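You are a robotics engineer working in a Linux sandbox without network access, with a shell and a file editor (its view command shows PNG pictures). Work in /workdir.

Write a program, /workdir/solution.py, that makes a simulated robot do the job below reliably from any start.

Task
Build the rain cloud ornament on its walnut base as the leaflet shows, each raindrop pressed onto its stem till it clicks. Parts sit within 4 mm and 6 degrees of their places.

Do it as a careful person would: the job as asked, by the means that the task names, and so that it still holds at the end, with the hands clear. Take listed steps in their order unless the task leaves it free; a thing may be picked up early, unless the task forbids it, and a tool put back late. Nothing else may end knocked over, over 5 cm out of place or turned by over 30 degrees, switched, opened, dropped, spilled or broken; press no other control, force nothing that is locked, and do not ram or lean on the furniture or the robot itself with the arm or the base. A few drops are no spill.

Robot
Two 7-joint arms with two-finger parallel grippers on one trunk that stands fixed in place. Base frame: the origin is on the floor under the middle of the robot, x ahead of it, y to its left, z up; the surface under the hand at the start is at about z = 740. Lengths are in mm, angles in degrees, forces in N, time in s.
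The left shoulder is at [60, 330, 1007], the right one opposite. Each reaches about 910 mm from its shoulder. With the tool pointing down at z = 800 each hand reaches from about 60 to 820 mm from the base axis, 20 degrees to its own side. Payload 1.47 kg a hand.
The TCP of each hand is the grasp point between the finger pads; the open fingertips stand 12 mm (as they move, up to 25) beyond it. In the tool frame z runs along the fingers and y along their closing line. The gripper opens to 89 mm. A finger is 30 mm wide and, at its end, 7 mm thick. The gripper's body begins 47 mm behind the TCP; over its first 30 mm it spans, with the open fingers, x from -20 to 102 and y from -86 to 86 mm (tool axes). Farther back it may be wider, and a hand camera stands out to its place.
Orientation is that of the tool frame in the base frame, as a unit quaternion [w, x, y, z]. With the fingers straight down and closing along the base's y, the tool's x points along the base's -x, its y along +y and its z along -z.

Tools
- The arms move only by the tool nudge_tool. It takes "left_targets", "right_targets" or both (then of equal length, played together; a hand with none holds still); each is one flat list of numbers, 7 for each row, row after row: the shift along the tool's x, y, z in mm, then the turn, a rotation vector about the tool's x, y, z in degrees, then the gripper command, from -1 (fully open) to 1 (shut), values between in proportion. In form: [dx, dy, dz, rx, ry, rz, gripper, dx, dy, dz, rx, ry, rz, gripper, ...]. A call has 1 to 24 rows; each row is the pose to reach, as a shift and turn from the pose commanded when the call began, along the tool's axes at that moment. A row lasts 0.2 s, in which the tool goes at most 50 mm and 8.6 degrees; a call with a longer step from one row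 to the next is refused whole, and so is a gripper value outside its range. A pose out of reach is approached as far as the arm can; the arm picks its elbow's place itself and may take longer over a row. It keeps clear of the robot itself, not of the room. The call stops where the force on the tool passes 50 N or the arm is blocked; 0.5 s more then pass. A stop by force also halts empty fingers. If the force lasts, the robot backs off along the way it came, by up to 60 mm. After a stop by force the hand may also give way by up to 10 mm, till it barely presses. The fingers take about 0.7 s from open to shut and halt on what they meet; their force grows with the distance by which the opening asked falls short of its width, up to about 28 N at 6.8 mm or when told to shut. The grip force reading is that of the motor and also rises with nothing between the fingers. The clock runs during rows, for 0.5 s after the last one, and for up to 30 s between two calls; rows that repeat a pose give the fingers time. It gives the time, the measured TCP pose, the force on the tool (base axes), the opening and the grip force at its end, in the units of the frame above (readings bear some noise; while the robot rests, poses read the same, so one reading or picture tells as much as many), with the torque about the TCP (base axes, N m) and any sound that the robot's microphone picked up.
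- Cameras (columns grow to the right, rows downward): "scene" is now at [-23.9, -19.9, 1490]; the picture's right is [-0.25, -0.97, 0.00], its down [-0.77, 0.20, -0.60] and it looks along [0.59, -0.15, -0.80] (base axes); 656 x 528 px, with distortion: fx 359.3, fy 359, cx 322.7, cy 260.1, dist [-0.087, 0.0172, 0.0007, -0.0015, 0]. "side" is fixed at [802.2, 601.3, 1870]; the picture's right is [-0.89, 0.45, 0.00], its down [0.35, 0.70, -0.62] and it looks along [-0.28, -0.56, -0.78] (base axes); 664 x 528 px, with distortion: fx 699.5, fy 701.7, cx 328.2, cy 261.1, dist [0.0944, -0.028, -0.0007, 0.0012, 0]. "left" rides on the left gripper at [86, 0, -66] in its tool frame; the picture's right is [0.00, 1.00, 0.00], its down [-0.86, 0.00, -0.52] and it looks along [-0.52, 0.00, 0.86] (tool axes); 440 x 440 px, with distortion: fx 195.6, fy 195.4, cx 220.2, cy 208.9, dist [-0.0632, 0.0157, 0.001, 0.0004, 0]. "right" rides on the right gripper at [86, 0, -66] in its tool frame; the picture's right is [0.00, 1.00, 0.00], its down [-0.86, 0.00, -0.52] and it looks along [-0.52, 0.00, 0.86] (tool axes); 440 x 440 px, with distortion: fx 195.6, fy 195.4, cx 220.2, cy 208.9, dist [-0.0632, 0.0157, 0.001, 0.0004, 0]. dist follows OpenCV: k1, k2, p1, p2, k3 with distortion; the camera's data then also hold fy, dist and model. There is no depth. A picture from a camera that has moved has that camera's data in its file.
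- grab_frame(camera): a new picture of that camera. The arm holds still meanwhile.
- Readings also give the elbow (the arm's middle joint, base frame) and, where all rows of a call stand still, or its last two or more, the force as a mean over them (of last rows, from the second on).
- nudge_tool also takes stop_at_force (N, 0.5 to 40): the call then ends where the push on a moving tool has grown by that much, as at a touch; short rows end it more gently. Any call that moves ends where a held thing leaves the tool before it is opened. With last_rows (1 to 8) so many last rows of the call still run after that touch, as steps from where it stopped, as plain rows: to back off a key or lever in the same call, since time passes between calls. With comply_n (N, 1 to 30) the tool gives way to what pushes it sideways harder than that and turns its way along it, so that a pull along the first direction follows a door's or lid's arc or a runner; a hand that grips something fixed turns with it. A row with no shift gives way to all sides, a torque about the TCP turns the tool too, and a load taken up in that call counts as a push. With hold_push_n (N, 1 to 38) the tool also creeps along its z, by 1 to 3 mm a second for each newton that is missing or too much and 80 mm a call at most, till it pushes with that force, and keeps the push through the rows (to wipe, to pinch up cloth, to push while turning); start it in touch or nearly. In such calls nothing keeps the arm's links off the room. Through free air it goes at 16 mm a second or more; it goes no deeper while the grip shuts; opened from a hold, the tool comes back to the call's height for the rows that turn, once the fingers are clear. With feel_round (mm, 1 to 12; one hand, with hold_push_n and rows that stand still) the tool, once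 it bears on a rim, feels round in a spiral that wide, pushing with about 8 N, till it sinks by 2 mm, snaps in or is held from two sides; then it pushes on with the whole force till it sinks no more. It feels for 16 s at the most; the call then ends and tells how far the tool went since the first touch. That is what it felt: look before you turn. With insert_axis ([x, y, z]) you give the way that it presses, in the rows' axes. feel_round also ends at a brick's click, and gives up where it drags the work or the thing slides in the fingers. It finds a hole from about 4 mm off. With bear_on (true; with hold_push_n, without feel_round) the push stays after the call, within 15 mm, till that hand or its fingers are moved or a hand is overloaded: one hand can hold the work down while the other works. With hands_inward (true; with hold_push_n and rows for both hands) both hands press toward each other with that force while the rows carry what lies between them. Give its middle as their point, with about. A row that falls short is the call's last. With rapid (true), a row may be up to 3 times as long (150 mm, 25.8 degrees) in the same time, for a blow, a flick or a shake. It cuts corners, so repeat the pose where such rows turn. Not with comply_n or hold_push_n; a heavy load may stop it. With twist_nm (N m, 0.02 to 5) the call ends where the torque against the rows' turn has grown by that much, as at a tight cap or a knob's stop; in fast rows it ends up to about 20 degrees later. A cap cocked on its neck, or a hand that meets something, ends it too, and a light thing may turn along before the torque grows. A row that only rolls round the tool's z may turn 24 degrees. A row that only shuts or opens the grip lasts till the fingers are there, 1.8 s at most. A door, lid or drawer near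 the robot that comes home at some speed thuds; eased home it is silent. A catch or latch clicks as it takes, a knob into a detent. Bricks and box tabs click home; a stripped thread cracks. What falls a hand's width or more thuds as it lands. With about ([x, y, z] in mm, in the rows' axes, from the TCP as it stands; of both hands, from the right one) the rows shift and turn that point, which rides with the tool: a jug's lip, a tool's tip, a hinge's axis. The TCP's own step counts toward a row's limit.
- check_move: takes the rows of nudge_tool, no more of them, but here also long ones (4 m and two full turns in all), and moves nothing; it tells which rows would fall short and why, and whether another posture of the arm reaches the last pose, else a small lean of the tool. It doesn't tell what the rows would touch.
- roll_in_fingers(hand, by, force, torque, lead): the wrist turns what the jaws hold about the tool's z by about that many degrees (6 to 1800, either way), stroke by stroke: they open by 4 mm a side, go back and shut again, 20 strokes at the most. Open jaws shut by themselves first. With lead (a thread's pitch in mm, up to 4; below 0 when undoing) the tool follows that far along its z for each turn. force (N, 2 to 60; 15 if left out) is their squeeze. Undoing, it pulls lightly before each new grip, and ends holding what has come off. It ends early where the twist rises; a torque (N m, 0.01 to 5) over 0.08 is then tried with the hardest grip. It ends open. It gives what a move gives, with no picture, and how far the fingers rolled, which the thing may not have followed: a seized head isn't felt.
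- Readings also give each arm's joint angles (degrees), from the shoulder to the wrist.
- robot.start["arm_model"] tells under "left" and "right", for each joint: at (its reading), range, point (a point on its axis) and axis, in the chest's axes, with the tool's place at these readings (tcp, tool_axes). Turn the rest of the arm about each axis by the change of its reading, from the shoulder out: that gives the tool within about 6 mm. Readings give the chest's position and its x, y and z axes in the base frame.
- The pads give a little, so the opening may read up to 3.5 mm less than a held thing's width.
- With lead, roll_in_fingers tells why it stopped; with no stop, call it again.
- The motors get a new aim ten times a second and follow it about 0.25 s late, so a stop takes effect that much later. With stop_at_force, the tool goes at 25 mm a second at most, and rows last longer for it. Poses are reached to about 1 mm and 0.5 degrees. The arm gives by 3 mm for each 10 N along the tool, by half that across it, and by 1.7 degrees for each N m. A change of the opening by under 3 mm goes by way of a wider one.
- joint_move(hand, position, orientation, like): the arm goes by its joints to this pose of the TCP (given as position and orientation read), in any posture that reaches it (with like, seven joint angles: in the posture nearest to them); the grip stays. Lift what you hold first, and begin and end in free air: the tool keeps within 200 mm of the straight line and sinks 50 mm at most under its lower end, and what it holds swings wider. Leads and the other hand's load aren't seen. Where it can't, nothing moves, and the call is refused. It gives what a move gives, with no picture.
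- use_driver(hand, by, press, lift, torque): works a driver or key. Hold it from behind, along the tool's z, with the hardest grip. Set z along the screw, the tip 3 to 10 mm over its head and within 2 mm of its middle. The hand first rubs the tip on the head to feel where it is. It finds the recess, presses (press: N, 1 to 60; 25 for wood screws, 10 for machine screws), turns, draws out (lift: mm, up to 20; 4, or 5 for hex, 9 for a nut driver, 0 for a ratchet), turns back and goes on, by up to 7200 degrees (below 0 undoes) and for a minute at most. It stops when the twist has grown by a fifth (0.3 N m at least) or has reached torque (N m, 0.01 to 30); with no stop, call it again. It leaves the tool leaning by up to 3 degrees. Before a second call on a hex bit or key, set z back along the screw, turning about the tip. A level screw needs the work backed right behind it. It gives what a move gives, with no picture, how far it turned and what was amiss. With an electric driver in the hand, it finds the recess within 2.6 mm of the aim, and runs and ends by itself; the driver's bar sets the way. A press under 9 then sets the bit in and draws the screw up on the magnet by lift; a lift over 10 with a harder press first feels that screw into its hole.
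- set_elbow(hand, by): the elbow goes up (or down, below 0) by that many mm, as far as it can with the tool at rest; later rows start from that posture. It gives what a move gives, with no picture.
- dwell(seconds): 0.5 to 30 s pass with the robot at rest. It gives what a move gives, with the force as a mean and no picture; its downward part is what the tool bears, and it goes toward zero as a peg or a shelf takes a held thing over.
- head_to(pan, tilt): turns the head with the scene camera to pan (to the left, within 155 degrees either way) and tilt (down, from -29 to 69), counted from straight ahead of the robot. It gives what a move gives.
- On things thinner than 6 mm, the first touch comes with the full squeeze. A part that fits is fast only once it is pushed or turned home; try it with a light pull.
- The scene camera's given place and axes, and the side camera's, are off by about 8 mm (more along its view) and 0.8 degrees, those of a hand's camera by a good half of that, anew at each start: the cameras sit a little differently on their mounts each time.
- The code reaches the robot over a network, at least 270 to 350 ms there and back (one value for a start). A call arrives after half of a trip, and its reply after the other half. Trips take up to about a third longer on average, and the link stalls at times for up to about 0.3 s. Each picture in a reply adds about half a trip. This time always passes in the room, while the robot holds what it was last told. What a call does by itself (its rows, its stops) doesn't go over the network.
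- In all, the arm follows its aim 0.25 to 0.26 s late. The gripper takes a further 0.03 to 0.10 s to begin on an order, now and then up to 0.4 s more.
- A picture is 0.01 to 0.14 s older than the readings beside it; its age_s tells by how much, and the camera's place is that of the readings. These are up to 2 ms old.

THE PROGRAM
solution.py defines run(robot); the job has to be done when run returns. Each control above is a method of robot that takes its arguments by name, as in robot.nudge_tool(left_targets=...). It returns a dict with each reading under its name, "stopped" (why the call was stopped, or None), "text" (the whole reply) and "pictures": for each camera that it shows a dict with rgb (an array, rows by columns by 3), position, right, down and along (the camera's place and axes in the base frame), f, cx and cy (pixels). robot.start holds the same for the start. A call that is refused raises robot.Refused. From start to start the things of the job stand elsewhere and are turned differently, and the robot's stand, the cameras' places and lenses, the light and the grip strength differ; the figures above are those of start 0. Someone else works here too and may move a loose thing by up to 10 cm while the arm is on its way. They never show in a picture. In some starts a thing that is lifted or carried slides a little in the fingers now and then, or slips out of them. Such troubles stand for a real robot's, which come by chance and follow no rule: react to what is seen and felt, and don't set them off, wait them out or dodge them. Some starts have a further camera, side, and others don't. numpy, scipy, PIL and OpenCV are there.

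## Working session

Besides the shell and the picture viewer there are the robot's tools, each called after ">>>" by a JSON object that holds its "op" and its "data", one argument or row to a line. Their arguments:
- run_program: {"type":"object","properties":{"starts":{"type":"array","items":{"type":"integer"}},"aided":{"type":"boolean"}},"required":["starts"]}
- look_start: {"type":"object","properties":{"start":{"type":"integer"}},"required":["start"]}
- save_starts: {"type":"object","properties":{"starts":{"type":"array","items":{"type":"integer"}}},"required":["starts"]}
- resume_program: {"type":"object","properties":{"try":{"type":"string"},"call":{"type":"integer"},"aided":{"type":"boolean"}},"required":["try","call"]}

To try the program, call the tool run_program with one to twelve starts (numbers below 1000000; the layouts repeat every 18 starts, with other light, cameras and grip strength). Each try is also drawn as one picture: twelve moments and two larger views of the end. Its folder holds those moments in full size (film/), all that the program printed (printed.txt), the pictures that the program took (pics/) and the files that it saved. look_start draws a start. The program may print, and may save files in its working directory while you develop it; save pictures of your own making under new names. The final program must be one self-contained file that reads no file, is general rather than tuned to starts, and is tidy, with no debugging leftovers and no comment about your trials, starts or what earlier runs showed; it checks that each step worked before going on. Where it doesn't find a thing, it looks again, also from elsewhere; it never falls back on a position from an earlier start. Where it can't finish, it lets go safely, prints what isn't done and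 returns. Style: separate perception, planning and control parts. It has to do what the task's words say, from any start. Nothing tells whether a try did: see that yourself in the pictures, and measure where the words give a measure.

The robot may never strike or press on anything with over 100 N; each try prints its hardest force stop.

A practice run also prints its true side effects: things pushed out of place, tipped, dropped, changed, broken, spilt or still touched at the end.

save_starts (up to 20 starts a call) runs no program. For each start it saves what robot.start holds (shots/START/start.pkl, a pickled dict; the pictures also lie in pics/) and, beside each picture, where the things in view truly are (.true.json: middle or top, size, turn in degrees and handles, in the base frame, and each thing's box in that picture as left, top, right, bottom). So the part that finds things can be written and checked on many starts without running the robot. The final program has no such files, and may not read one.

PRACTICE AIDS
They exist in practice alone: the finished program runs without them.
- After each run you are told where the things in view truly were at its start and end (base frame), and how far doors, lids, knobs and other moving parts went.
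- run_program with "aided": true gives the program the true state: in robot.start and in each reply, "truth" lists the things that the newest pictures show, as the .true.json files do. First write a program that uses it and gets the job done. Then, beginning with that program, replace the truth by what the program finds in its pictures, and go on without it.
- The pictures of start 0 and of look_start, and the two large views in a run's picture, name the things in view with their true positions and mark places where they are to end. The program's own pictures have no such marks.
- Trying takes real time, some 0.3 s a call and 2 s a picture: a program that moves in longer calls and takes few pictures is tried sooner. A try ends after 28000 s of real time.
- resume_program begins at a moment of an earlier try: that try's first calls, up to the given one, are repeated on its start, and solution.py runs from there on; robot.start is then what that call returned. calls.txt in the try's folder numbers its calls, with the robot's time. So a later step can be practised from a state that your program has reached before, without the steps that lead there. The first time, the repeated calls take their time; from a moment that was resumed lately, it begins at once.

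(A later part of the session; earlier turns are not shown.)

```bash
cd /workdir; cat src/p0_kit.py src/p3_act.py
```

```text
"""Builds the rain cloud ornament on its walnut base.

Parts of this file: geometry and the kit's shapes, perception, planning,
control, and the job that ties them together. Lengths are in mm, angles in
degrees, poses are 4 x 4 matrices in the robot's base frame.
"""
import collections
import functools
import itertools

import cv2
import numpy as np
from scipy import ndimage
from scipy.spatial import cKDTree
from scipy.spatial.transform import Rotation

# =============================================================================
# Geometry
# =============================================================================

UP = np.array([0.0, 0.0, 1.0])


def unit(v):
    return v / (np.linalg.norm(v, axis=-1, keepdims=True) + 1e-12)


def wrap(angle):
    return (angle + 180.0) % 360.0 - 180.0


def heading(v):
    return np.degrees(np.arctan2(v[..., 1], v[..., 0]))


def motion(six):
    """Pose(s) from a shift and a rotation vector."""
    six = np.asarray(six, float)
    pose = np.zeros(six.shape[:-1] + (4, 4))
    pose[..., :3, :3] = Rotation.from_rotvec(six[..., 3:], degrees=True).as_matrix()
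    pose[..., :3, 3] = six[..., :3]
    pose[..., 3, 3] = 1.0
    return pose


def difference(a, b):
    """Shift and rotation vector that lead from pose a to pose b, in a's axes."""
    step = np.linalg.inv(a) @ b
    turn = Rotation.from_matrix(step[..., :3, :3]).as_rotvec(degrees=True)
    return np.concatenate([step[..., :3, 3], turn], -1)


def frame(x=0.0, y=0.0, z=0.0, yaw=0.0):
    return motion([x, y, z, 0, 0, yaw])


def pitch(angle):
    return motion([0, 0, 0, 0, angle, 0])


def roll(angle):
    return motion([0, 0, 0, angle, 0, 0])


def shifted(pose, by):
    moved = np.array(pose)
    moved[..., :3, 3] += by
    return moved


def raised(pose, by):
    return shifted(pose, by * UP)


def carry(pose, points):
    """Points given in a pose's frame (or in each of many), in the outer frame."""
    points = np.asarray(points, float)
    if points.ndim == 1:
        return pose[..., :3, :3] @ points + pose[..., :3, 3]
    return points @ np.swapaxes(pose[..., :3, :3], -1, -2) + pose[..., None, :3, 3]


def local(pose, points):
    return (points - pose[:3, 3]) @ pose[:3, :3]


def lattice(*axes):
    return np.stack(np.meshgrid(*axes, indexing="ij"), -1).reshape(-1, len(axes)).astype(float)


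def box(centre, half, radius=0.0):
    """A box with rounded edges: its core's centre and half size, and the rounding."""
    return np.array(centre, float), np.array(half, float), float(radius)


# =============================================================================
# The kit. A shape's origin is the middle of its foot; z is up, x its length.
# =============================================================================

def along_polygon(corners, step):
    """Evenly spread points on a closed polygon, and its direction at each."""
    closed = np.vstack([corners, corners[:1]])
    sides = np.diff(closed, axis=0)
    ends = np.r_[0, np.cumsum(np.linalg.norm(sides, axis=1))]
    count = max(8, int(ends[-1] / step))
    at = (np.arange(count) + 0.5) * ends[-1] / count
    side = np.searchsorted(ends, at) - 1
    direction = unit(sides[side])
    return closed[side] + direction * (at - ends[side])[:, None], direction


class Shape:
    """What all shapes derive from their corners and their inside."""

    def core(self):
        """Points well inside the shape."""
        low, high = self.corners.min(0), self.corners.max(0)
        points = lattice(*(np.linspace(a, b, int(np.clip((b - a) / 5, 3, 14)))[1:-1] for a, b in zip(low, high)))
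        return points[self.contains(points)]

    def resting(self, turn):
        """The pose in which the shape, so turned, rests on a level with its middle over the origin."""
        corners = carry(turn, self.corners)
        middle = (corners.min(0) + corners.max(0)) / 2
        return shifted(turn, [-middle[0], -middle[1], -corners[:, 2].min()])


class Slab(Shape):
    """An outline (counter-clockwise, in x and y of `stance`) with a thickness."""

    round = False

    def __init__(self, outline, thickness, stance, boxes, step, openings=()):
        self.outline = np.array(outline, float)
        self.half = thickness / 2
        self.stance = stance
        self.boxes = boxes
        self.openings = [along_polygon(rim, 2.0) for rim in openings]
        self.rim = along_polygon(self.outline, step)
        self.across = np.linspace(-0.7, 0.7, int(np.clip(thickness / step * 1.5, 1, 8))) * self.half
        self.corners = carry(stance, [[*p, w] for p in self.outline for w in (-self.half, self.half)])
        self.skin = np.vstack([self.corners, carry(stance, np.c_[self.rim[0], 0 * self.rim[0][:, 0]])])
        self.low = self.outline.min(0) - 1
        self.raster = np.zeros(np.int32(2 * (self.outline.max(0) + 2 - self.low))[::-1], np.uint8)
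        cv2.fillPoly(self.raster, [np.int32(np.round(2 * (self.outline - self.low)))], 1)

    def contains(self, points):
        p = local(self.stance, points)
        cell = np.clip(np.round(2 * (p[..., :2] - self.low)).astype(int), 0, np.array(self.raster.shape[::-1]) - 1)
        return (self.raster[cell[..., 1], cell[..., 0]] > 0) & (abs(p[..., 2]) < self.half)

    def contour(self, eye):
        """Points and tangents of the edges that show from the eye."""
        seen = local(self.stance, eye)
        finest = 0.02 * np.linalg.norm(seen)
        points, tangents = [], []
        flat, direction = self.rim
        for side in (-1, 1):
            rim = np.c_[flat, np.full(len(flat), side * self.half)]
            sight = unit(seen - rim)
            wall = sight[:, 0] * direction[:, 1] - sight[:, 1] * direction[:, 0]
            face = side * sight[:, 2]
            crease = (wall * 2 * self.half > finest) & (face * 50 > finest)
            shown = ((wall > 0) != (face > 0)) | crease
            points.append(rim[shown])
            tangents.append(np.c_[direction, np.zeros(len(flat))][shown])
        after = unit(np.roll(self.outline, -1, 0) - self.outline)
        before = np.roll(after, 1, 0)
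        sight = unit(seen[:2] - self.outline)
        facing = [sight[:, 0] * d[:, 1] - sight[:, 1] * d[:, 0] for d in (before, after)]
        sharp = ((before * after).sum(1) < 0.8) & (np.minimum(*facing) > 0.3)
        for corner in self.outline[(facing[0] * facing[1] < 0) | sharp]:
            points.append(lattice([corner[0]], [corner[1]], self.across))
            tangents.append(np.tile(UP, (len(self.across), 1)))
        points = np.vstack([carry(self.stance, np.vstack(points))] + [p for p, _ in self.openings])
        tangents = np.vstack([np.vstack(tangents) @ self.stance[:3, :3].T] + [t for _, t in self.openings])
        rays = points[:, None] + unit(eye - points)[:, None] * np.geomspace(4, 200, 24)[:, None]
        shown = ~self.contains(rays).any(1)
        return points[shown], tangents[shown]


class Lathe(Shape):
    """A convex body of revolution about z, from its profile of (radius, height)."""

    round = True

    def __init__(self, profile, boxes):
        self.profile = np.array(profile, float)
        self.boxes = boxes
        a = np.linspace(0, 2 * np.pi, 48, endpoint=False)
        self.corners = np.vstack([np.c_[r * np.cos(a), r * np.sin(a), z + 0 * a] for r, z in profile])
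        self.skin = self.corners[::4]

    def contains(self, points):
        radius = np.interp(points[..., 2], self.profile[:, 1], self.profile[:, 0], 0, 0)
        return np.hypot(points[..., 0], points[..., 1]) < radius

    def contour(self, eye):
        """Points and tangents of the silhouette, evenly spread as the eye sees it."""
        sight = unit(self.corners - eye)
        ahead = unit(sight.mean(0))
        plane = np.linalg.svd(ahead[None])[2][1:]
        flat = 200 * sight @ plane.T / (sight @ ahead)[:, None]
        hull = cv2.convexHull(np.float32(flat), returnPoints=False).ravel()
        hull = np.r_[hull, hull[0]]
        ends = np.r_[0, np.cumsum(np.linalg.norm(np.diff(flat[hull], axis=0), axis=1) + 1e-9)]
        at = (np.arange(120) + 0.5) * ends[-1] / 120
        side = np.searchsorted(ends, at) - 1
        edge = np.diff(self.corners[hull], axis=0)[side]
        share = (at - ends[side]) / np.diff(ends)[side]
        return self.corners[hull][side] + edge * share[:, None], unit(edge)


def block(length, width, height, holes=()):
    a = np.linspace(0, 2 * np.pi, 48, endpoint=False)
    rims = [np.c_[x + r * np.cos(a), y + r * np.sin(a), height + 0 * a] for x, y, r in holes]
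    outline = np.array([[1, 1], [-1, 1], [-1, -1], [1, -1]]) * [length / 2, width / 2]
    solid = box([0, 0, height / 2], [length / 2, width / 2, height / 2])
    return Slab(outline, height, frame(z=height / 2), [solid], 5.0, rims)


def rod(radius, length):
    profile = [(radius - 1, 0), (radius, 1), (radius, length - 1), (radius - 1, length)]
    return Lathe(profile, [box([0, 0, length / 2], [0, 0, length / 2 - radius + 1], radius)])


def puffs(discs):
    """Upper outline of a row of overlapping discs (x, z, radius), from right to left."""
    outline = []
    for i, (x, z, r) in enumerate(discs):
        a = np.radians(np.arange(-90 if i == 0 else 0, 271 if i == len(discs) - 1 else 181, 3.0))
        ring = np.c_[x + r * np.cos(a), z + r * np.sin(a)]
        outer = np.all([np.hypot(*(ring - [u, v]).T) > s - 1e-6 for u, v, s in discs], 0)
        outline += list(ring[outer & (ring[:, 1] > -0.1)])
    return outline


def slot_rim(x):
    return np.array([[u, side * 5.4, 54 + np.sqrt(36 ** 2 - (abs(u) - 62) ** 2)]
                     for side in (-1, 1) for u in x + side * np.linspace(-8.4, 8.4, 9)])


def sun_rays():
    a = np.radians(-54 + 18 * np.arange(17))
    r = np.where(np.arange(17) % 2, 22.0, 30.0)
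    return list(np.c_[r * np.cos(a), 58 + r * np.sin(a)])


TABLE_Z, TABLE_X = 740.0, (185.0, 965.0)
BASE_HEIGHT, HOLE_DEPTH = 26.0, 18.0
RACK_HEIGHT, RACK_FLOOR = 30.0, 5.0
HOLDER_HEIGHT, HOLDER_FLOOR = 22.0, 6.0
SLOT_X, SLOT_FLOOR, SLOT_RIM = 60.0, 66.0, 90.0
LEAFLET_LEAN = roll(-30)
BASE_HOLES = {"short stem": (-72, 0, 72), "long stem": (-36, 36), "post": (-110, 110)}
CONTENTS = {"rack": [("short stem", (x, -22, RACK_FLOOR)) for x in (-40, 0, 40)]
            + [("long stem", (x, 22, RACK_FLOOR)) for x in (-20, 20)]
            + [("post", (x, 22, RACK_FLOOR)) for x in (-60, 60)],
            "holder": [("gray cloud", (-45, 0, HOLDER_FLOOR)), ("sun", (45, 0, HOLDER_FLOOR))]}
LOOSE_PARTS = {"white cloud": 1, "raindrop": 5}
LENGTH = {"short stem": 60.0, "long stem": 100.0, "post": 175.0, "raindrop": 35.0,
          "white cloud": 106.0, "gray cloud": 66.0, "sun": 88.0}
SEAT_DEPTH = {"short stem": HOLE_DEPTH, "long stem": HOLE_DEPTH, "post": HOLE_DEPTH, "raindrop": 9.0,
              "white cloud": 20.0, "gray cloud": SLOT_RIM - SLOT_FLOOR, "sun": SLOT_RIM - SLOT_FLOOR}

SHAPES = {
    "base": block(280, 96, BASE_HEIGHT, [(x, 0, 5.15 if kind == "post" else 4.15)
                                         for kind, xs in BASE_HOLES.items() for x in xs]),
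    "rack": block(156, 80, RACK_HEIGHT),
    "holder": block(140, 44, HOLDER_HEIGHT),
    "leaflet": Slab([[214, 0], [214, 306], [-214, 306], [-214, 0]], 2, roll(90),
                    [box([0, 8, 153], [217, 10, 156]), box([0, 70, 60], [217, 70, 60])], 10.0),
    "short stem": rod(4, LENGTH["short stem"]),
    "long stem": rod(4, LENGTH["long stem"]),
    "post": rod(5, LENGTH["post"]),
    "raindrop": Lathe([(7.4, 0), (10.2, 3), (11.5, 6), (12, 9.5), (11.5, 13), (10.1, 17), (6.3, 25), (0.4, 35)],
                      [box([0, 0, 10], [0, 0, 0], 12), box([0, 0, 21], [0, 0, 0], 8.5),
                       box([0, 0, 31], [0, 0, 0], 4)]),
    "white cloud": Slab(puffs([(108, 28, 30), (62, 54, 36), (0, 62, 44), (-62, 54, 36), (-108, 28, 30)]),
                        24, roll(90),
                        [box([0, 0, 29], [128, 2, 19], 10), box([0, 0, 45], [82, 2, 35], 10),
                         box([0, 0, 53], [20, 2, 43], 10)],
                        5.0, [slot_rim(-SLOT_X), slot_rim(SLOT_X)]),
    "gray cloud": Slab([[-8, 30], [-8, 0], [8, 0], [8, 30]] + puffs([(18, 43, 13), (0, 50, 16), (-18, 43, 13)]),
                       10, roll(90),
                       [box([0, 0, 43], [26, 0, 8], 5), box([0, 0, 33], [3, 0, 28], 5)], 2.0),
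    "sun": Slab([[-8, 36.7], [-8, 0], [8, 0], [8, 36.7]] + sun_rays(), 10, roll(90),
                [box([0, 0, 58], [23, 0, 18], 5), box([0, 0, 44], [3, 0, 39], 5)], 2.0),
}


class Thing:
    """Something in the room: its kind, its pose, and what it stands in, if anything."""

    def __init__(self, kind, pose, support=None):
        self.kind = kind
        self.shape = SHAPES[kind]
        self.support = support
        self.pose = pose

    @property
    def pose(self):
        return self.support.pose @ self.offset if self.support else self.offset

    @pose.setter
    def pose(self, pose):
        self.offset = np.linalg.inv(self.support.pose) @ pose if self.support else pose

    @property
    def middle(self):
        corners = self.shape.corners
        return carry(self.pose, (corners.min(0) + corners.max(0)) / 2)

    @property
    def upright(self):
        return self.pose[2, 2] > 0.95

    @property
    def lying_rod(self):
        return self.kind in BASE_HOLES and not self.upright

    def put(self, pose, support=None):
        self.support = support
        self.pose = pose

    def reverse(self):
        """Takes a rod's top for its foot."""
        self.pose = self.pose @ frame(z=LENGTH[self.kind]) @ roll(180)

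    def distance(self, points):
        """How far points are from the thing's rough outer form; below zero inside."""
        points = local(self.pose, points)
        gaps = []
        for centre, half, radius in self.shape.boxes:
            d = abs(points - centre) - half
            outside = np.maximum(d, 0)
            gaps.append(np.sqrt(np.einsum("...i,...i", outside, outside)) + np.minimum(d.max(-1), 0) - radius)
        return np.min(gaps, 0)


# The gripper, in the tool frame.
FULL_OPENING = 89.0
CAMERA_ON_TOOL = frame(86.4, 0, -66.3) @ pitch(-31.13) @ frame(yaw=90)


def finger_tip(opening):
    """How far the fingertips stand beyond the TCP; they swing on 55 mm links."""
    return np.sqrt(55.0 ** 2 - (opening / 2 - 9.0) ** 2) - 30.0


# =============================================================================
# Control
# =============================================================================

class Slipped(Setback):
    """The part has left the fingers."""


class Arm:
    """One arm, with its gripper and its camera."""

    def __init__(self, robot, side, room):
        self.robot = robot
        self.side = side
        self.reading = robot.start
        chest = frame(*robot.start["chest position"])
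        chest[:3, :3] = np.array(robot.start["chest axes"]).T
        self.kinematics = Kinematics(robot.start["arm_model"][side], chest)
        self.planner = Planner(self.kinematics, room)
        self.mount = Mount()
        self.offsets = collections.deque(maxlen=10)
        self.commanded = self._read_pose()
        self.grip_command = -1.0
        self.load = None
        self.sounds = ""
        outward = np.sign(self.kinematics.shoulder[1])
        self.rest_pose = shifted(tool_pose(60 * outward), [220, 680 * outward, TABLE_Z + 380])

    def read(self, name):
        return self.reading[f"{self.side}_{name}"]

    @property
    def opening(self):
        return self.read("gripper_width")

    @property
    def empty(self):
        """Whether nothing keeps the fingers from the opening that was asked for."""
        return self.opening < (1 - self.grip_command) / 2 * FULL_OPENING + 0.55

    @property
    def pose(self):
        """Where the tool is. It comes to rest up to a few mm from its aim, to any side."""
        return self._as_pictured(self._read_pose())

    @property
    def aim(self):
        return self._as_pictured(self.commanded)

    def _as_pictured(self, pose):
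        """A pose in the measure of the readings, in that of the camera's pictures."""
        return frame(*pose[:3, 3]) @ motion(np.mean(self.offsets or [np.zeros(6)], 0)) @ shifted(pose, -pose[:3, 3])

    def _read_pose(self):
        pose = frame(*self.read("position"))
        pose[:3, :3] = Rotation.from_quat(np.roll(self.read("orientation"), -1)).as_matrix()
        return pose

    @property
    def twist(self):
        return -self.kinematics.sense * self.read("joint angles")[6]

    @property
    def askew(self):
        """How far the shoulder's joints have drifted from the elbow-up posture."""
        return abs(self.kinematics.solve(self.aim[None])[0][0] - self.read("joint angles"))[:3].max()

    def look(self):
        picture = self.robot.grab_frame(camera=self.side)["pictures"][self.side]
        view = View(picture, self.mount, self.opening)
        pose = self._read_pose()
        self.offsets.append((difference(pose, view.tool).reshape(2, 3) @ pose[:3, :3].T).ravel())
        return view

    def wait(self, seconds):
        self.reading = self.robot.dwell(seconds=seconds)
        self._heed()

    def _heed(self):
        self.sounds += str(self.reading.get("heard") or "")
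        left = "left the tool" in (self.reading["stopped"] or "")
        if self.load and (left or self.empty or self.opening < min(self.load.width, 24) - 4.5):
            raise Slipped(f"the {self.load.part.kind} slipped out of the fingers")

    # ---- Moves through free air ---------------------------------------------

    def follow(self, poses, opening=None, force=0):
        """Takes the tool through poses, one for each row; tells whether it went all the way.

        The opening changes halfway. A row with a force is slow, and ends the move on meeting that force.
        """
        grips = np.full(len(poses), self.grip_command)
        if opening is not None:
            grips[len(poses) // 2:] = self.grip_command = max(1 - 2 * opening / FULL_OPENING, -1.0)
        forces = np.broadcast_to(force, len(poses))
        legs = np.split(np.arange(len(poses)), np.flatnonzero(np.diff(forces)) + 1)
        calls = [leg[first:first + 22] for leg in legs for first in range(0, len(leg), 22)]
        return all(self._nudge(np.array(poses)[rows], grips[rows], forces[rows[0]]) for rows in calls)

    def _nudge(self, poses, grips, force):
        options = {"stop_at_force": float(force)} if force else {}
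        rows = difference(self.aim, poses)
        self.reading = self.robot.nudge_tool(**{f"{self.side}_targets": np.c_[rows, grips].ravel().tolist()}, **options)
        stopped, way = self.reading["stopped"], rows[-1]
        gone = difference(self.commanded, self._read_pose())
        if stopped:
            way = way * (gone[:3] @ way[:3]) / (way[:3] @ way[:3] + 1e-9) if "row's line" in stopped else gone
        astray = np.linalg.norm(difference(motion(way), motion(gone))) > 7 + 0.015 * np.linalg.norm(way[:3])
        self.commanded = self.commanded @ motion(gone if astray else way)
        self.commanded = self.commanded @ motion(0.08 * difference(self.commanded, self._read_pose()))
        self._heed()
        return not (stopped or astray)

    def move(self, goal, step=42.0, force=0):
        return self.follow(glide(self.aim, goal, step=step), force=force)

    def travel(self, goal, opening=None):
        """Goes to a pose by a free way; an empty hand sets its opening halfway."""
        if self.askew > (70 if self.load else 35):
            aloft = self.planner.aloft(self.aim)
            self._take_route(aloft)
            if self.above(aloft) > -80:
                self.unwind(aloft)
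        if not self._take_route(goal, opening):
            raise Setback(f"the {self.side} arm fell short: {self.reading['stopped'] or 'out of reach'}")

    def _take_route(self, goal, opening=None):
        way, gaps = self.planner.route(self.aim, self.twist, goal, (self.opening, opening or self.opening), self.load)
        return self.follow(way, opening, np.where(gaps < TIGHT, 8, 0))

    def unwind(self, goal):
        """Goes by the joints to a pose in free air, arriving with the elbow up."""
        angles = self.kinematics.solve(goal[None])[0][0]
        orientation = np.roll(Rotation.from_matrix(goal[:3, :3]).as_quat(), 1)
        self.reading = self.robot.joint_move(hand=self.side, position=goal[:3, 3].tolist(),
                                             orientation=orientation.tolist(), like=angles.tolist())
        self.commanded = self._read_pose() if self.reading["stopped"] else goal
        self._heed()

    def look_at(self, point, yaw, distance=300.0):
        """A list with a view of the point from about that heading; empty if there is no way to get one."""
        pose = self.planner.viewpoint(point, yaw, distance, self.opening if self.load else FULL_OPENING, self.load)
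        if pose is None:
            return []
        self.travel(pose, None if self.load else FULL_OPENING)
        return [self.look()]

    def rest(self):
        if np.linalg.norm(difference(self.pose, self.rest_pose)) > 20:
            self.travel(self.rest_pose)

    # ---- Moves near things --------------------------------------------------

    def open(self, opening):
        self.load = None
        self.follow([self.aim], opening)

    def shut(self, opening=0.0):
        self.follow([self.aim] * 3, opening)
        if opening:
            self.wait(1.0)

    def feel_to(self, goal, force):
        """Goes slowly toward a pose till it meets that force; tells whether it met it."""
        return not self.move(goal, step=1.4, force=force)

    def rub(self):
        """Presses the held part lightly on what it touches, and moves it to and fro across the pads."""
        touch, rows = raised(self.aim, self.above(self.aim)), np.arange(1, 13)
        self.follow([raised(touch, -1.2 - row / 10) @ frame(y=RUB * np.sin(row * np.pi / 4)) for row in rows])

    def holds(self, part, grasp):
        """Whether the shut fingers stand as far apart as the part would keep them."""
        narrowest = GRIPS[part.kind][0][0] if part.shape.round else grasp.width
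        return not self.empty and narrowest - 3 < self.opening < grasp.width + 3

    def above(self, pose):
        return self.pose[2, 3] - pose[2, 3]

    def rise(self, by, step=20.0):
        return self.move(raised(self.aim, by), step=step)
```

```bash
cd /workdir; cat src/p1_see.py
```

```text
# =============================================================================
# Perception
# =============================================================================

class Mount:
    """How a camera really sits, as a motion away from its stated pose."""

    def __init__(self):
        self.error = np.zeros(6)


class View:
    """A picture with its camera."""

    def __init__(self, picture, mount, opening=None):
        self.rgb = np.float32(picture["rgb"])
        self.mount = mount
        axes = np.array([picture["right"], picture["down"], picture["along"]], float).T
        self.stated = frame(*picture["position"])
        self.stated[:3, :3] = Rotation.from_matrix(axes).as_matrix()
        self.focal = np.array([picture["f"], picture.get("fy", picture["f"])], float)
        self.centre = np.array([picture["cx"], picture["cy"]], float)
        self.dist = np.r_[np.ravel(picture.get("dist", [])), np.zeros(5)][:5]
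        self.clear = np.zeros(self.rgb.shape[:2], np.uint8)
        self.clear[3:-3, 3:-3] = 1
        if opening is not None:
            self._mask_gripper(opening)
        self._inks, self._fields = {}, {}

    @property
    def pose(self):
        return self.stated @ motion(self.mount.error)

    @property
    def eye(self):
        return self.pose[:3, 3]

    @property
    def tool(self):
        return self.stated @ np.linalg.inv(CAMERA_ON_TOOL)

    def project(self, points):
        p = local(self.pose, points)
        depth = np.maximum(p[..., 2], 0.3 * np.hypot(p[..., 0], p[..., 1]) + 1e-6)
        x, y = p[..., 0] / depth, p[..., 1] / depth
        k1, k2, p1, p2, k3 = self.dist
        r = x * x + y * y
        gain = 1 + r * (k1 + r * (k2 + r * k3))
        bent = [x * gain + 2 * p1 * x * y + p2 * (r + 2 * x * x), y * gain + p1 * (r + 2 * y * y) + 2 * p2 * x * y]
        return np.stack(bent, -1) * self.focal + self.centre

    def shows(self, points, hiders=()):
        """Which points are in the picture, and not behind the gripper or a hider."""
        shown = sample(self.clear, self.project(points), cv2.INTER_NEAREST) > 0
        eye = self.eye
        for thing in hiders:
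            start = local(thing.pose, points)
            ray = local(thing.pose, eye) - start + 1e-9
            for centre, half, radius in thing.shape.boxes:
                a = (centre - half - radius - start) / ray
                b = (centre + half + radius - start) / ray
                enter, leave = np.minimum(a, b).max(-1), np.maximum(a, b).min(-1)
                shown &= ~((enter < leave) & (leave > 0.002) & (enter < 1))
        return shown

    def _mask_gripper(self, opening):
        tip, gap = finger_tip(opening), opening / 2
        solids = [lattice([-28, 28], np.linspace(-55, 55, 9), [-45, -75])]
        for side in (-1, 1):
            solids.append(lattice([-17, 17], side * (gap + np.array([-0.8, 14])), [tip + 1, tip - 45]))
            solids.append(np.vstack([lattice([-17, 17], side * (gap + np.array([1, 22])), [tip - 36, -47]),
                                     lattice([-10, 10], [side * (gap + 58)], [tip - 62, -75])]))
        for solid in solids:
            self._blank(self.clear, carry(self.tool, solid))

    def _blank(self, mask, points):
        pixels = np.clip(self.project(points), -2000, 2000)
        cv2.fillConvexPoly(mask, cv2.convexHull(np.int32(np.round(pixels))), 0)

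    def without(self, things):
        """Mask of the pixels that show neither the gripper nor one of the things."""
        mask = np.ones_like(self.clear)
        for thing in things:
            points = carry(thing.pose, thing.shape.skin)
            ahead = unit(local(self.pose, points))[:, 2] > 0.35
            if ahead.sum() > 2:
                self._blank(mask, points[ahead])
        return cv2.erode(mask, np.ones((7, 7))) & self.clear

    def colours(self):
        """Log ratios to the table's own colour: brightness, red to green, blue to green."""
        logs = np.log(cv2.GaussianBlur(self.rgb, (0, 0), 0.7) + 4)
        channels = np.dstack([logs[..., 1], logs[..., 0] - logs[..., 1], logs[..., 2] - logs[..., 1]])
        table = lattice(np.arange(220, 900, 12), np.arange(-800, 400, 12), [TABLE_Z])
        table = table[self.shows(table)]
        seen = sample(channels, self.project(table)) if len(table) > 50 else channels[self.clear > 0]
        plain = seen[np.hypot(seen[:, 1], seen[:, 2] - 0.05) < 0.25]
        return channels - np.median(plain if len(plain) > 20 else seen, 0)

    def ink(self, kind):
        """For each pixel, how much it has that kind of thing's colour (0 to 1)."""
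        if kind not in self._inks:
            margins = COLOUR_RULES[kind](*np.moveaxis(self.colours, -1, 0))
            self._inks[kind] = np.float32(np.clip(0.5 + np.min(margins, 0) / 0.1, 0, 1))
        return self._inks[kind]

    def edge_field(self, blur):
        """Per pixel, the edge's doubled direction, as a vector that is longer for a clearer edge."""
        if blur not in self._fields:
            dy, dx = np.gradient(cv2.GaussianBlur(self.rgb, (0, 0), blur), axis=(0, 1))
            field = np.dstack([(dx * dx - dy * dy).sum(2), 2 * (dx * dy).sum(2)])
            size = np.sqrt(np.linalg.norm(field, axis=2, keepdims=True) + 1e-6)
            self._fields[blur] = np.float32(field / size / (size + 8 / blur) * self.clear[..., None])
        return self._fields[blur]


def pale_wood(light, red, blue):
    return light + 0.6, red - 0.08, -blue - 0.22, -blue - 1.35 * red, 0.6 + blue


def dull_gray(light, red, blue):
    """Without colour of its own, but brighter or darker than what lies around it."""
    around = cv2.medianBlur(np.uint8(np.clip(128 + 80 * light, 0, 255)), 61) / 80 - 1.6
    contrast = cv2.morphologyEx(np.float32(abs(light - around)), cv2.MORPH_CLOSE, np.ones((3, 3)))
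    return contrast - 0.13, 0.17 - abs(red), 0.22 - abs(blue)


def polished_steel(light, red, blue):
    """A narrow gleam without colour of its own."""
    gleam = cv2.morphologyEx(np.float32(light), cv2.MORPH_TOPHAT, cv2.getStructuringElement(cv2.MORPH_ELLIPSE, (9, 9)))
    return cv2.dilate(gleam, np.ones((3, 3))) - 0.15, 0.2 - abs(red), 0.25 - abs(blue)


COLOUR_RULES = {
    "base": lambda light, red, blue: (0.25 - light, red - 0.12, -blue - 0.02, blue + 1.3 * red),
    "rack": pale_wood,
    "holder": pale_wood,
    "leaflet": lambda light, red, blue: (light - 0.2, 0.22 - abs(red), 0.28 - abs(blue)),
    "white cloud": lambda light, red, blue: (0.5 * (light - 0.33), 0.13 - abs(red), 0.16 - abs(blue)),
    "gray cloud": dull_gray,
    "short stem": polished_steel,
    "long stem": polished_steel,
    "raindrop": lambda light, red, blue: (blue - 0.25, -red - 0.15),
    "post": lambda light, red, blue: (red - 0.05, -blue - 0.45),
    "sun": lambda light, red, blue: (red - 0.05, -blue - 0.6, -blue - 3.3 * red),
    "plate": lambda light, red, blue: (-blue - 0.35, -blue - 1.5 * red),
    "coloured": lambda light, red, blue: (np.hypot(red, blue) - 0.17, light + 2),
}


def sample(image, pixels, method=cv2.INTER_LINEAR):
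    """The image's values at any array of (column, row) places; zero outside."""
    flat = np.float32(np.clip(pixels, -9, 9999)).reshape(-1, 2)
    padded = np.zeros((-(-max(len(flat), 1) // 1024), 1024, 2), np.float32)
    padded.reshape(-1, 2)[:len(flat)] = flat
    values = cv2.remap(image, padded, None, method).reshape((-1,) + image.shape[2:])
    return values[:len(flat)].reshape(pixels.shape[:-1] + image.shape[2:])


# ---- Fitting a shape's edges to pictures ------------------------------------

ON_TABLE = (30, 30, 0, 0, 0, 10)
FIXED = (0, 0, 0, 0, 0, 0)
WIDE_SEARCH = (14, 10, 6, 3, 2, 1.3, 1.3)
EDGE_CONTRAST = 7.0


def visible_edges(thing, pose, view, hiders=()):
    """The edge points that the view shows of a thing at a pose, with their pixels and normals."""
    points, tangents = thing.shape.contour(local(pose, view.eye))
    shown = view.shows(carry(pose, points), [t for t in hiders if t is not thing])
    points, tangents = points[shown], tangents[shown]
    pixels = view.project(carry(pose, points))
    ahead = unit(view.project(carry(pose, points + 0.1 * tangents)) - pixels)
    return points, pixels, np.c_[ahead[:, 1], -ahead[:, 0]]


def find_edges(view, pixels, normals, reach):
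    """Offset along each normal to the picture's edge there, and whether there is one."""
    steps = np.arange(-reach - 1.5, reach + 1.51, 0.25)
    places = pixels[:, None] + normals[:, None] * steps[:, None]
    sideways = normals[:, None, ::-1] * [0.7, -0.7]
    profile = sum(sample(view.rgb, places + k * sideways, cv2.INTER_CUBIC) for k in (-1, 0, 1)) / 3
    contrast = np.linalg.norm(profile[:, 6:] - profile[:, :-6], axis=2)
    steps = steps[3:-3]
    peak = np.zeros_like(contrast, bool)
    peak[:, 1:-1] = (contrast[:, 1:-1] >= contrast[:, 2:]) & (contrast[:, 1:-1] > contrast[:, :-2])
    merit = peak * np.sqrt(contrast) * np.exp(-0.5 * (steps / reach) ** 2) * (abs(steps) <= reach)
    best = merit.argmax(1)
    height = contrast[np.arange(len(best)), best]
    weight = np.clip(contrast - 0.6 * height[:, None], 0, None) * (abs(steps - steps[best][:, None]) < 1.1)
    offset = (weight * steps).sum(1) / (weight.sum(1) + 1e-9)
    return offset, (merit.max(1) > 0) & (height > EDGE_CONTRAST)


def common_shift(view, pixels, normals, reach):
    """The shift that lays a whole outline best on the picture's edges."""
    shifts = lattice(*[np.arange(-reach, reach + 1)] * 2)
    seen = sample(view.edge_field(1.2), pixels + shifts[:, None])
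    score = np.einsum("spk,pk->s", seen, doubled(normals))
    return shifts[np.argmax((score + 1) * (1 - 0.15 * (shifts ** 2).sum(1) / reach ** 2))]


def doubled(normals):
    return np.float32(np.c_[normals[:, 0] ** 2 - normals[:, 1] ** 2, 2 * normals[:, 0] * normals[:, 1]])


def agreement(group, views, hiders=()):
    """The share of the things' visible edge points that lie on an edge of the pictures."""
    hits = count = 0
    for thing, view in itertools.product(group, views):
        _, pixels, normals = visible_edges(thing, thing.pose, view, hiders)
        offset, found = find_edges(view, pixels, normals, 2.5)
        hits += np.sum(found & (abs(offset) < 0.9))
        count += len(found)
    return hits / max(count, 25)


def fit(group, views, freedom, hiders=(), reaches=(3, 2, 1.3), pivot=None, mount=None):
    """Moves a thing, and a camera's mount if given, till the edges match the views.

    The group is that thing, then others that go with it. freedom is how far it
    may plausibly be off, along and about the axes of the pivot.
    """
    pivot = frame(*group[0].middle) if pivot is None else pivot
    free = np.flatnonzero(freedom)
    spread = np.r_[np.array(freedom, float)[free], [4, 4, 6, 0.6, 0.6, 0.6] if mount else []]
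    state = np.r_[np.zeros(len(free)), mount.error if mount else []]
    offsets = np.linalg.inv(pivot) @ np.array([thing.pose for thing in group])

    def poses(values):
        if mount:
            mount.error = values[-6:]
        six = np.zeros(6)
        six[free] = values[:len(free)]
        return pivot @ motion(six) @ offsets

    def misses(values, matches):
        now = poses(values)
        return np.concatenate([((view.project(carry(now[i], points)) - pixels) * normals).sum(1)
                               for i, view, points, pixels, normals in matches])

    for span in reaches:
        matches, reach = [], min(span, 3)
        for (i, pose), view in itertools.product(enumerate(poses(state)), views):
            points, pixels, normals = visible_edges(group[i], pose, view, hiders)
            if span > reach:
                pixels = pixels + common_shift(view, pixels, normals, span)
            offset, found = find_edges(view, pixels, normals, reach)
            matches.append((i, view, points[found], (pixels + normals * offset[:, None])[found], normals[found]))
        miss = misses(state, matches)
        slope = np.array([(misses(state + 0.01 * e, matches) - miss) / 0.01 for e in np.eye(len(state))]).T
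        step = np.zeros(len(state))
        for scale in np.geomspace(reach, 0.2 * reach, 8):
            weight = 1 / (1 + ((miss + slope @ step) / scale) ** 2)
            step = -np.linalg.solve((slope.T * weight) @ slope + np.diag(spread ** -2.0),
                                    (slope.T * weight) @ miss + state / spread ** 2)
        state = state + step
        group[0].pose = poses(state)[0]


def edge_scores(thing, candidates, views, hiders=(), blur=1.0):
    """How well the thing's edges would meet the pictures' at each of some poses near its own."""
    total, count = np.zeros(len(candidates)), 0
    for view in views:
        points, _, normals = visible_edges(thing, thing.pose, view, hiders)
        thin = slice(None, None, len(points) // 100 + 1)
        points, normals = points[thin], normals[thin]
        seen = sample(view.edge_field(blur), view.project(carry(candidates, points)))
        total += np.einsum("cpk,pk->c", seen, doubled(normals))
        count += len(points)
    return total / max(count, 25)


def gleam_scores(part, candidates, views, hiders=(), blur=1.0):
    """Like edge_scores, for a lying rod: its edges are faint, but a gleam runs along it from end to end."""
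    length = LENGTH[part.kind]
    aside = 10 * part.pose[:3, :3].T @ unit(np.cross(part.pose[:3, 2], UP))
    spans = [(2, length / 3), (length / 3, 2 * length / 3), (2 * length / 3, length - 2), (-10, -3),
             (length + 3, length + 10), (0, length), (0, length)]
    strips = np.array([np.outer(np.linspace(*span, 8), UP) for span in spans])
    strips[-2:] += np.array([[aside], [-aside]])
    points = strips.reshape(-1, 3)
    total, count = 0, 0.5
    for view in views:
        shown = view.shows(carry(part.pose, points), [t for t in hiders if t is not part])
        seen = sample(cv2.GaussianBlur(view.ink(part.kind), (0, 0), blur), view.project(carry(candidates, points)))
        total = total + (shown * seen).reshape(len(candidates), len(spans), -1).sum(2)
        count = count + shown.reshape(len(spans), -1).sum(1)
    along, beyond, beside = np.split(total / count, [3, 5], axis=1)
    return (along.mean(1) + along.min(1)) / 2 - 0.7 * beyond.max(1) - 0.5 * beside.mean(1)


def snap(thing, views, freedom, hiders=()):
    """Moves a roughly placed thing, by up to its freedom, to where it fits the views best."""
    scores = gleam_scores if thing.lying_rod else edge_scores
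    moves = np.vstack([np.zeros(6), np.random.default_rng(0).uniform(-1, 1, (800, 6)) * freedom])
    for blur, share in ((2.0, 1.0), (2.0, 0.4), (1.0, 0.2), (1.0, 0.1)):
        pivot = frame(*thing.middle)
        candidates = pivot @ motion(moves * share) @ np.linalg.inv(pivot) @ thing.pose
        thing.pose = candidates[scores(thing, candidates, views, hiders, blur).argmax()]
    if not thing.lying_rod:
        fit([thing], views, freedom, hiders)


# ---- Finding things by their colour -----------------------------------------
< truncated lines 310-337 >
...f a thing that rests on a level, within an area, and isn't a known one."""
    cuts = sections(kind, stance)
    inks = [(view, view.ink(kind), view.without(known)) for view in views]
    maps = []
    for z, _, _ in cuts:
        points = lattice(AREA_X, AREA_Y, [level + z])
        total, seen = np.zeros(len(points)), np.full(len(points), 0.1 * max(len(views), 1))
        for view, ink, mask in inks:
            pixels = view.project(points)
            shown = sample(mask, pixels, cv2.INTER_NEAREST)
            total += shown * sample(ink, pixels)
            seen += shown
        maps.append(np.float32(total / seen).reshape(len(AREA_X), len(AREA_Y)))
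    best, best_yaw = np.full(maps[0].shape, -9.0), np.zeros(maps[0].shape)
    half = int(max(np.linalg.norm(around, axis=1).max() for _, _, around in cuts) / CELL) + 2
    yaws = (-140, -39) if kind == "leaflet" else (-180, 0) if stance[2, 2] > 0.95 else (-180, 180)
    for yaw in np.arange(*yaws, np.clip(150 / half, 4, 30)):
        score = 0
        for picture, (_, inside, around) in zip(maps, cuts):
            kernel = np.zeros((2 * half + 1, 2 * half + 1), np.float32)
            for places, sign in ((inside, 1), (around, -1)):
                cells = np.round(places @ frame(yaw=yaw)[:2, :2].T / CELL).astype(int) + half
                np.add.at(kernel, tuple(cells.T), sign / len(places) / len(cuts))
            score = score + cv2.filter2D(picture, -1, kernel, borderType=cv2.BORDER_CONSTANT)
        best_yaw[score > best] = yaw
        best = np.maximum(best, score)
    found, best = [], np.where(area, best, -9.0)
    while len(found) < count and best.max() > (0.42 if kind == "raindrop" else 0.12):
        i, j = np.unravel_index(best.argmax(), best.shape)
        found.append(Thing(kind, frame(AREA_X[i], AREA_Y[j], level, best_yaw[i, j]) @ stance))
        cv2.circle(best, (int(j), int(i)), half if kind == "leaflet" else max(5, half // 3), -9.0, -1)
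    return found


def colouring(thing, views, hiders=(), points=None, kind=None):
    """How much of the thing's own colour the views show where it should be (0 to 1)."""
    points = carry(thing.pose, thing.shape.core if points is None else points)
    others = [t for t in hiders if t is not thing]
    seen = [sample(view.ink(kind or thing.kind), view.project(points[view.shows(points, others)])) for view in views]
    return np.concatenate(seen).sum() / (sum(map(len, seen)) + 0.1 * len(points))


def plate_side(base, views, hiders=()):
    """On which long face the brass plate is: -1 or 1 along the base's y, or 0 if that doesn't show."""
    others = [t for t in hiders if t is not base]
    votes = []
    for side, view in itertools.product((-1, 1), views):
        plate = lattice(np.linspace(-32, 32, 17), [side * 48.0], [10, 13, 16])
        facing = side * unit(local(base.pose, view.eye) - plate.mean(0))[1]
        if facing > 0.33 and view.shows(carry(base.pose, plate), others).mean() > 0.7:
            brass, walnut = (colouring(base, [view], others, plate, kind) for kind in ("plate", "base"))
            votes.append(side * (int(brass > 0.5) - int(walnut > 0.6 and brass < 0.15)))
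    return np.sign(sum(votes)) if abs(sum(votes)) == np.abs(votes).sum() else 0


def hole_gapes(stem, view, hiders=()):
    """Whether the view shows a dark hole where a stem should stand and mirror the wood."""
    block = stem.support
    mouth = carry(block.pose, [*stem.offset[:2, 3], block.shape.corners[:, 2].max() + 0.5])
    ring = np.array([frame(yaw=yaw)[:3, 0] for yaw in range(0, 360, 30)])
    inside, around = (sample(view.colours[..., 0], view.project(mouth + radius * ring)) for radius in (1.2, 9))
    darker = np.median(around) - inside.min()
    return view.shows(mouth + 2 * ring, hiders).all() and darker > (0.7 if block.kind == "rack" else 1.3)


class Clutter:
    """Coloured things that are not of this kit: the ground they cover, and their bulk as carved out of many views."""

    CUBE, HEIGHT = 8.0, 210.0

    def __init__(self, views, things, table):
        xs, ys = np.arange(220, 960, self.CUBE), np.arange(-900, 800, self.CUBE)
        ground = lattice(xs, ys, [table + 5])
        looks = [(view, view.without(things), view.ink("coloured")) for view in views]
        seen = sum(sample(mask, view.project(ground), cv2.INTER_NEAREST) for view, mask, _ in looks)
        coloured = sum(sample(mask * ink, view.project(ground)) for view, mask, ink in looks)
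        covered = (seen >= 2) & (coloured > 0.78 * seen) & (np.min([t.distance(ground) for t in things], 0) > 15)
        ground = ground[ndimage.binary_opening(covered.reshape(len(xs), len(ys)), np.ones((2, 2))).ravel()]
        cubes = (ground[:, None] + np.outer(np.arange(0, self.HEIGHT, self.CUBE), UP)).reshape(-1, 3)
        for view, mask, ink in looks:
            empty = mask & (cv2.dilate(ink, np.ones((7, 7))) < 0.3)
            cubes = cubes[sample(empty, view.project(cubes), cv2.INTER_NEAREST) == 0]
        self.ground = cKDTree(np.vstack([ground[:, :2], [0, 0]]))
        self.bulk = cKDTree(np.vstack([ground, cubes, [0, 0, 0]]))
        self.top = table + self.HEIGHT

    def distance(self, points):
        return np.minimum(self.bulk.query(points, distance_upper_bound=120)[0], 120) - self.CUBE

    def headroom(self, points):
        """Like distance, but as if all were tall: thin tops hardly show."""
        beside = np.minimum(self.ground.query(points[..., :2], distance_upper_bound=120)[0], 120) - self.CUBE
        return np.maximum(beside, points[..., 2] - self.top)


# ---- The picture of the whole table -----------------------------------------

LEAST_COLOUR = {"white cloud": 0.15, "gray cloud": 0.15}
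LEAST_BELIEF = {"base": 0.65, "raindrop": 0.65}  # half the edges still fit a shifted base or a toppled raindrop
# Known things that need not be blanked out while looking for a kind, as it can't be taken for them.
UNLIKE = {"raindrop": ("base", "rack", "holder", "white cloud", "short stem", "long stem", "post"),
          "post": ("base",), "sun": ("base", "rack", "holder"), "white cloud": ("base", "rack", "holder"),
          "gray cloud": ("base",), "short stem": ("base",), "long stem": ("base",)}


def stances(kind):
    """The ways in which a loose part comes to rest."""
    turns = {"raindrop": [frame(), pitch(106)], "white cloud": [frame(), roll(90)]}
    return [SHAPES[kind].resting(turn) for turn in turns.get(kind, [pitch(90) if SHAPES[kind].round else roll(90)])]


class Room:
    """What is known of the things on the table."""

    def __init__(self):
        self.table = TABLE_Z
        self.things = []
        self.clutter = None
        self.strays = []

    def of(self, *kinds):
        return [thing for thing in self.things if thing.kind in kinds]

    def lose(self, part):
        """Notes that a part has to be looked for, beginning where its foot was."""
        self.things = [thing for thing in self.things if thing is not part]
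        self.strays.append((part.kind, part.pose[:3, 3]))

    def top(self):
        """The height of the highest part."""
        return max([carry(part.pose, part.shape.skin)[:, 2].max() for part in self.of(*LENGTH)], default=self.table)

    def floors(self):
        """A map of how far above the table a part would rest; below zero where none is looked for."""
        ground = lattice(AREA_X, AREA_Y, [self.table + 10])
        heights = np.where((ground[:, 0] > TABLE_X[0] + 20) & (ground[:, 0] < TABLE_X[1] - 20), 0.0, -1.0)
        for thing in self.of("base", "leaflet", *CONTENTS):
            heights[thing.distance(ground) < 0] = -1 if thing.kind == "leaflet" else thing.shape.corners[:, 2].max()
        if self.clutter:
            heights[self.clutter.distance(ground) < 15] = -1
        return heights.reshape(len(AREA_X), len(AREA_Y))

    def belief(self, thing, views, trust=0.2):
        """How well the views bear out the thing's pose (0 to 1); trust is what edges count without the colour."""
        if thing.lying_rod:
            return gleam_scores(thing, thing.pose[None], views, self.things)[0]
        edges = agreement([thing], views, self.things)
        return edges * min(1.0, trust + colouring(thing, views, self.things) / LEAST_COLOUR.get(thing.kind, 0.5))

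    def settle(self, thing, views, leaning=False):
        """Fits a roughly placed thing to the nearest views that show it; gives the belief in it."""
        near = sorted((v for v in views if v.shows(carry(thing.pose, thing.shape.core), self.things).mean() > 0.3),
                      key=lambda view: np.linalg.norm(view.eye - thing.middle))[:5]
        if not near:
            return 0.0
        size = np.ptp(thing.shape.corners, axis=0).max()
        span, turn = 8 if size < 90 or thing.shape.round else 18, 25 if size < 90 else 8
        snap(thing, near, (span, span, 14 * leaning, 22 * leaning, 22 * leaning, turn), self.things)
        return self.belief(thing, near) * min(1.0, 0.6 + 0.2 * len(near))

    def candidates(self, kind, views, stance=np.eye(4), height=0.0, count=3):
        """Things of a kind that the views may show on the table, or at a height on a block, each with its belief."""
        known = [t for t in self.things if t.kind not in UNLIKE.get(kind, ())]
        floors = self.floors()
        found = spot(kind, views, self.table + height, known, stance, count, floors > 0 if height else floors == 0)
        for thing in found:
            cell = np.round((thing.middle[:2] - [AREA_X[0], AREA_Y[0]]) / CELL).astype(int)
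            thing.pose = raised(thing.pose, floors[tuple(cell)] - height)
        return [(self.settle(thing, views), thing) for thing in found]

    def likeliest(self, candidates, least, count):
        """The candidates with the most belief that don't clash with each other or with known things."""
        kept = []
        for belief, thing in sorted(candidates, key=lambda pair: -pair[0]):
            if belief > least and all(t.distance(thing.middle) > 1 for t in self.things + kept):
                kept.append(thing)
        return kept[:count]

    def discover(self, kind, views, count):
        """Adds up to so many standing parts of a kind that the views surely show."""
        self.things += self.likeliest(self.candidates(kind, views, count=count + 2), 0.6, count)

    def guesses(self, kind, views, count=2):
        """The likeliest new parts of a kind that the views show, however they may have come to rest."""
        rests = itertools.product(stances(kind), (0, BASE_HEIGHT))
        return self.likeliest([pair for rest in rests for pair in self.candidates(kind, views, *rest, 4)], 0.33, count)

    def confirm(self, guess, views, origin):
        """Adds a guessed part if close views bear it out, resting or leaning on something; tells whether they do.

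        A rod's ends look alike; one that has toppled mostly lies with its foot toward its origin.
        """
        parts = [guess] + [part for part in self.guesses(guess.kind, views) if guess.distance(part.middle) < 50]
        found = [(self.settle(part, views), part) for part in parts]
        if len(views) > 1:
            twins = [Thing(part.kind, frame(*part.middle[:2], self.table + 20, yaw) @ shifted(part.pose, -part.middle))
                     for part in parts for yaw in range(0, 360, 360 if part.shape.round else 60)]
            found += [(self.settle(twin, views, leaning=True) - 0.1, twin) for twin in twins]
        found = self.likeliest(found, 0.48 if guess.kind == "gray cloud" else 0.55, 1)
        if found and found[0].lying_rod and (origin - found[0].middle) @ found[0].pose[:3, 2] > 0:
            found[0].reverse()
        self.things += found
        return bool(found)

    def discover_leaflets(self, overview, views):
        """Adds the leaflets whose whole outline the overview shows."""
        for leaflet in spot("leaflet", [overview] + views, self.table, stance=LEAFLET_LEAN, count=4):
            fit([leaflet], [overview], (30, 30, 5, 0.5, 0.5, 10), (), WIDE_SEARCH)
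            if agreement([leaflet], [overview]) > 0.55:
                leaflet.pose = frame(*leaflet.pose[:2, 3], self.table, heading(leaflet.pose[:3, 0])) @ LEAFLET_LEAN
                self.things.append(leaflet)

    def discover_fixture(self, kind, views):
        """Adds the rack or the holder, known by the coloured parts in it; tells whether it showed."""
        options = []
        for (belief, fixture), yaw in itertools.product(self.candidates(kind, views, count=4), (0, 180)):
            parts = [Thing(name, fixture.pose @ frame(yaw=yaw) @ frame(*place), fixture)
                     for name, place in CONTENTS[kind]]
            filled = np.mean([colouring(part, views, [fixture]) for part in parts if part.kind in ("post", "sun")])
            options.append((belief * filled, [fixture] + parts))
        belief, things = max(options, key=lambda pair: pair[0], default=(0, []))
        if belief > 0.4:
            self.things += things
        return belief > 0.4

    def track(self, thing, views):
        """Refines the pose of a thing that has hardly moved; tells whether the views show it there."""
        before = thing.pose
        freedom = (3, 3, 0, 0, 0, 0 if thing.shape.round and thing.upright else 2)
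        best, pose = 0.45, before
        for reaches in ((1.5, 1.3), (3, 2, 1.3), (10, 6, 3, 2, 1.3), (20,) + WIDE_SEARCH):
            thing.pose = before
            fit([thing], views, freedom, self.things, reaches)
            belief = self.belief(thing, views, trust=0.7)
            if belief > best + 0.05:
                best, pose = belief, thing.pose
        there = best > LEAST_BELIEF.get(thing.kind, 0.5)
        thing.pose = pose if there else before
        return there

    def verdict(self, part, view):
        """1 if the view shows the part in its place, -1 if it shows that place empty, else 0."""
        twin, others = Thing(part.kind, part.pose), [thing for thing in self.things if thing is not part]
        edge_on = not part.shape.round and abs(unit(view.eye - part.middle) @ part.pose[:3, 1]) < 0.25
        if edge_on or view.shows(carry(part.pose, part.shape.core), others).mean() < 0.4:
            return 0
        if part.kind.endswith("stem") and hole_gapes(part, view, others):
            return -1
        fit([twin], [view], (1.5, 1.5, 1, 0, 0, 0 if part.shape.round else 1), others)
        share = agreement([twin], [view], others)
        return int(share > 0.6) - int(share < 0.45)

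    def relocate(self, base, views):
        """Finds the base again, with all that is on it, after it was shifted."""
        elsewhere = Room()
        elsewhere.table = self.table
        elsewhere.things = self.of("leaflet", "rack", "holder")
        for belief, found in elsewhere.candidates("base", views, count=1):
            if belief > 0.55:
                base.pose = found.pose @ frame(yaw=0 if found.pose[:3, 0] @ base.pose[:3, 0] > 0 else 180)
                return True
        return False
```

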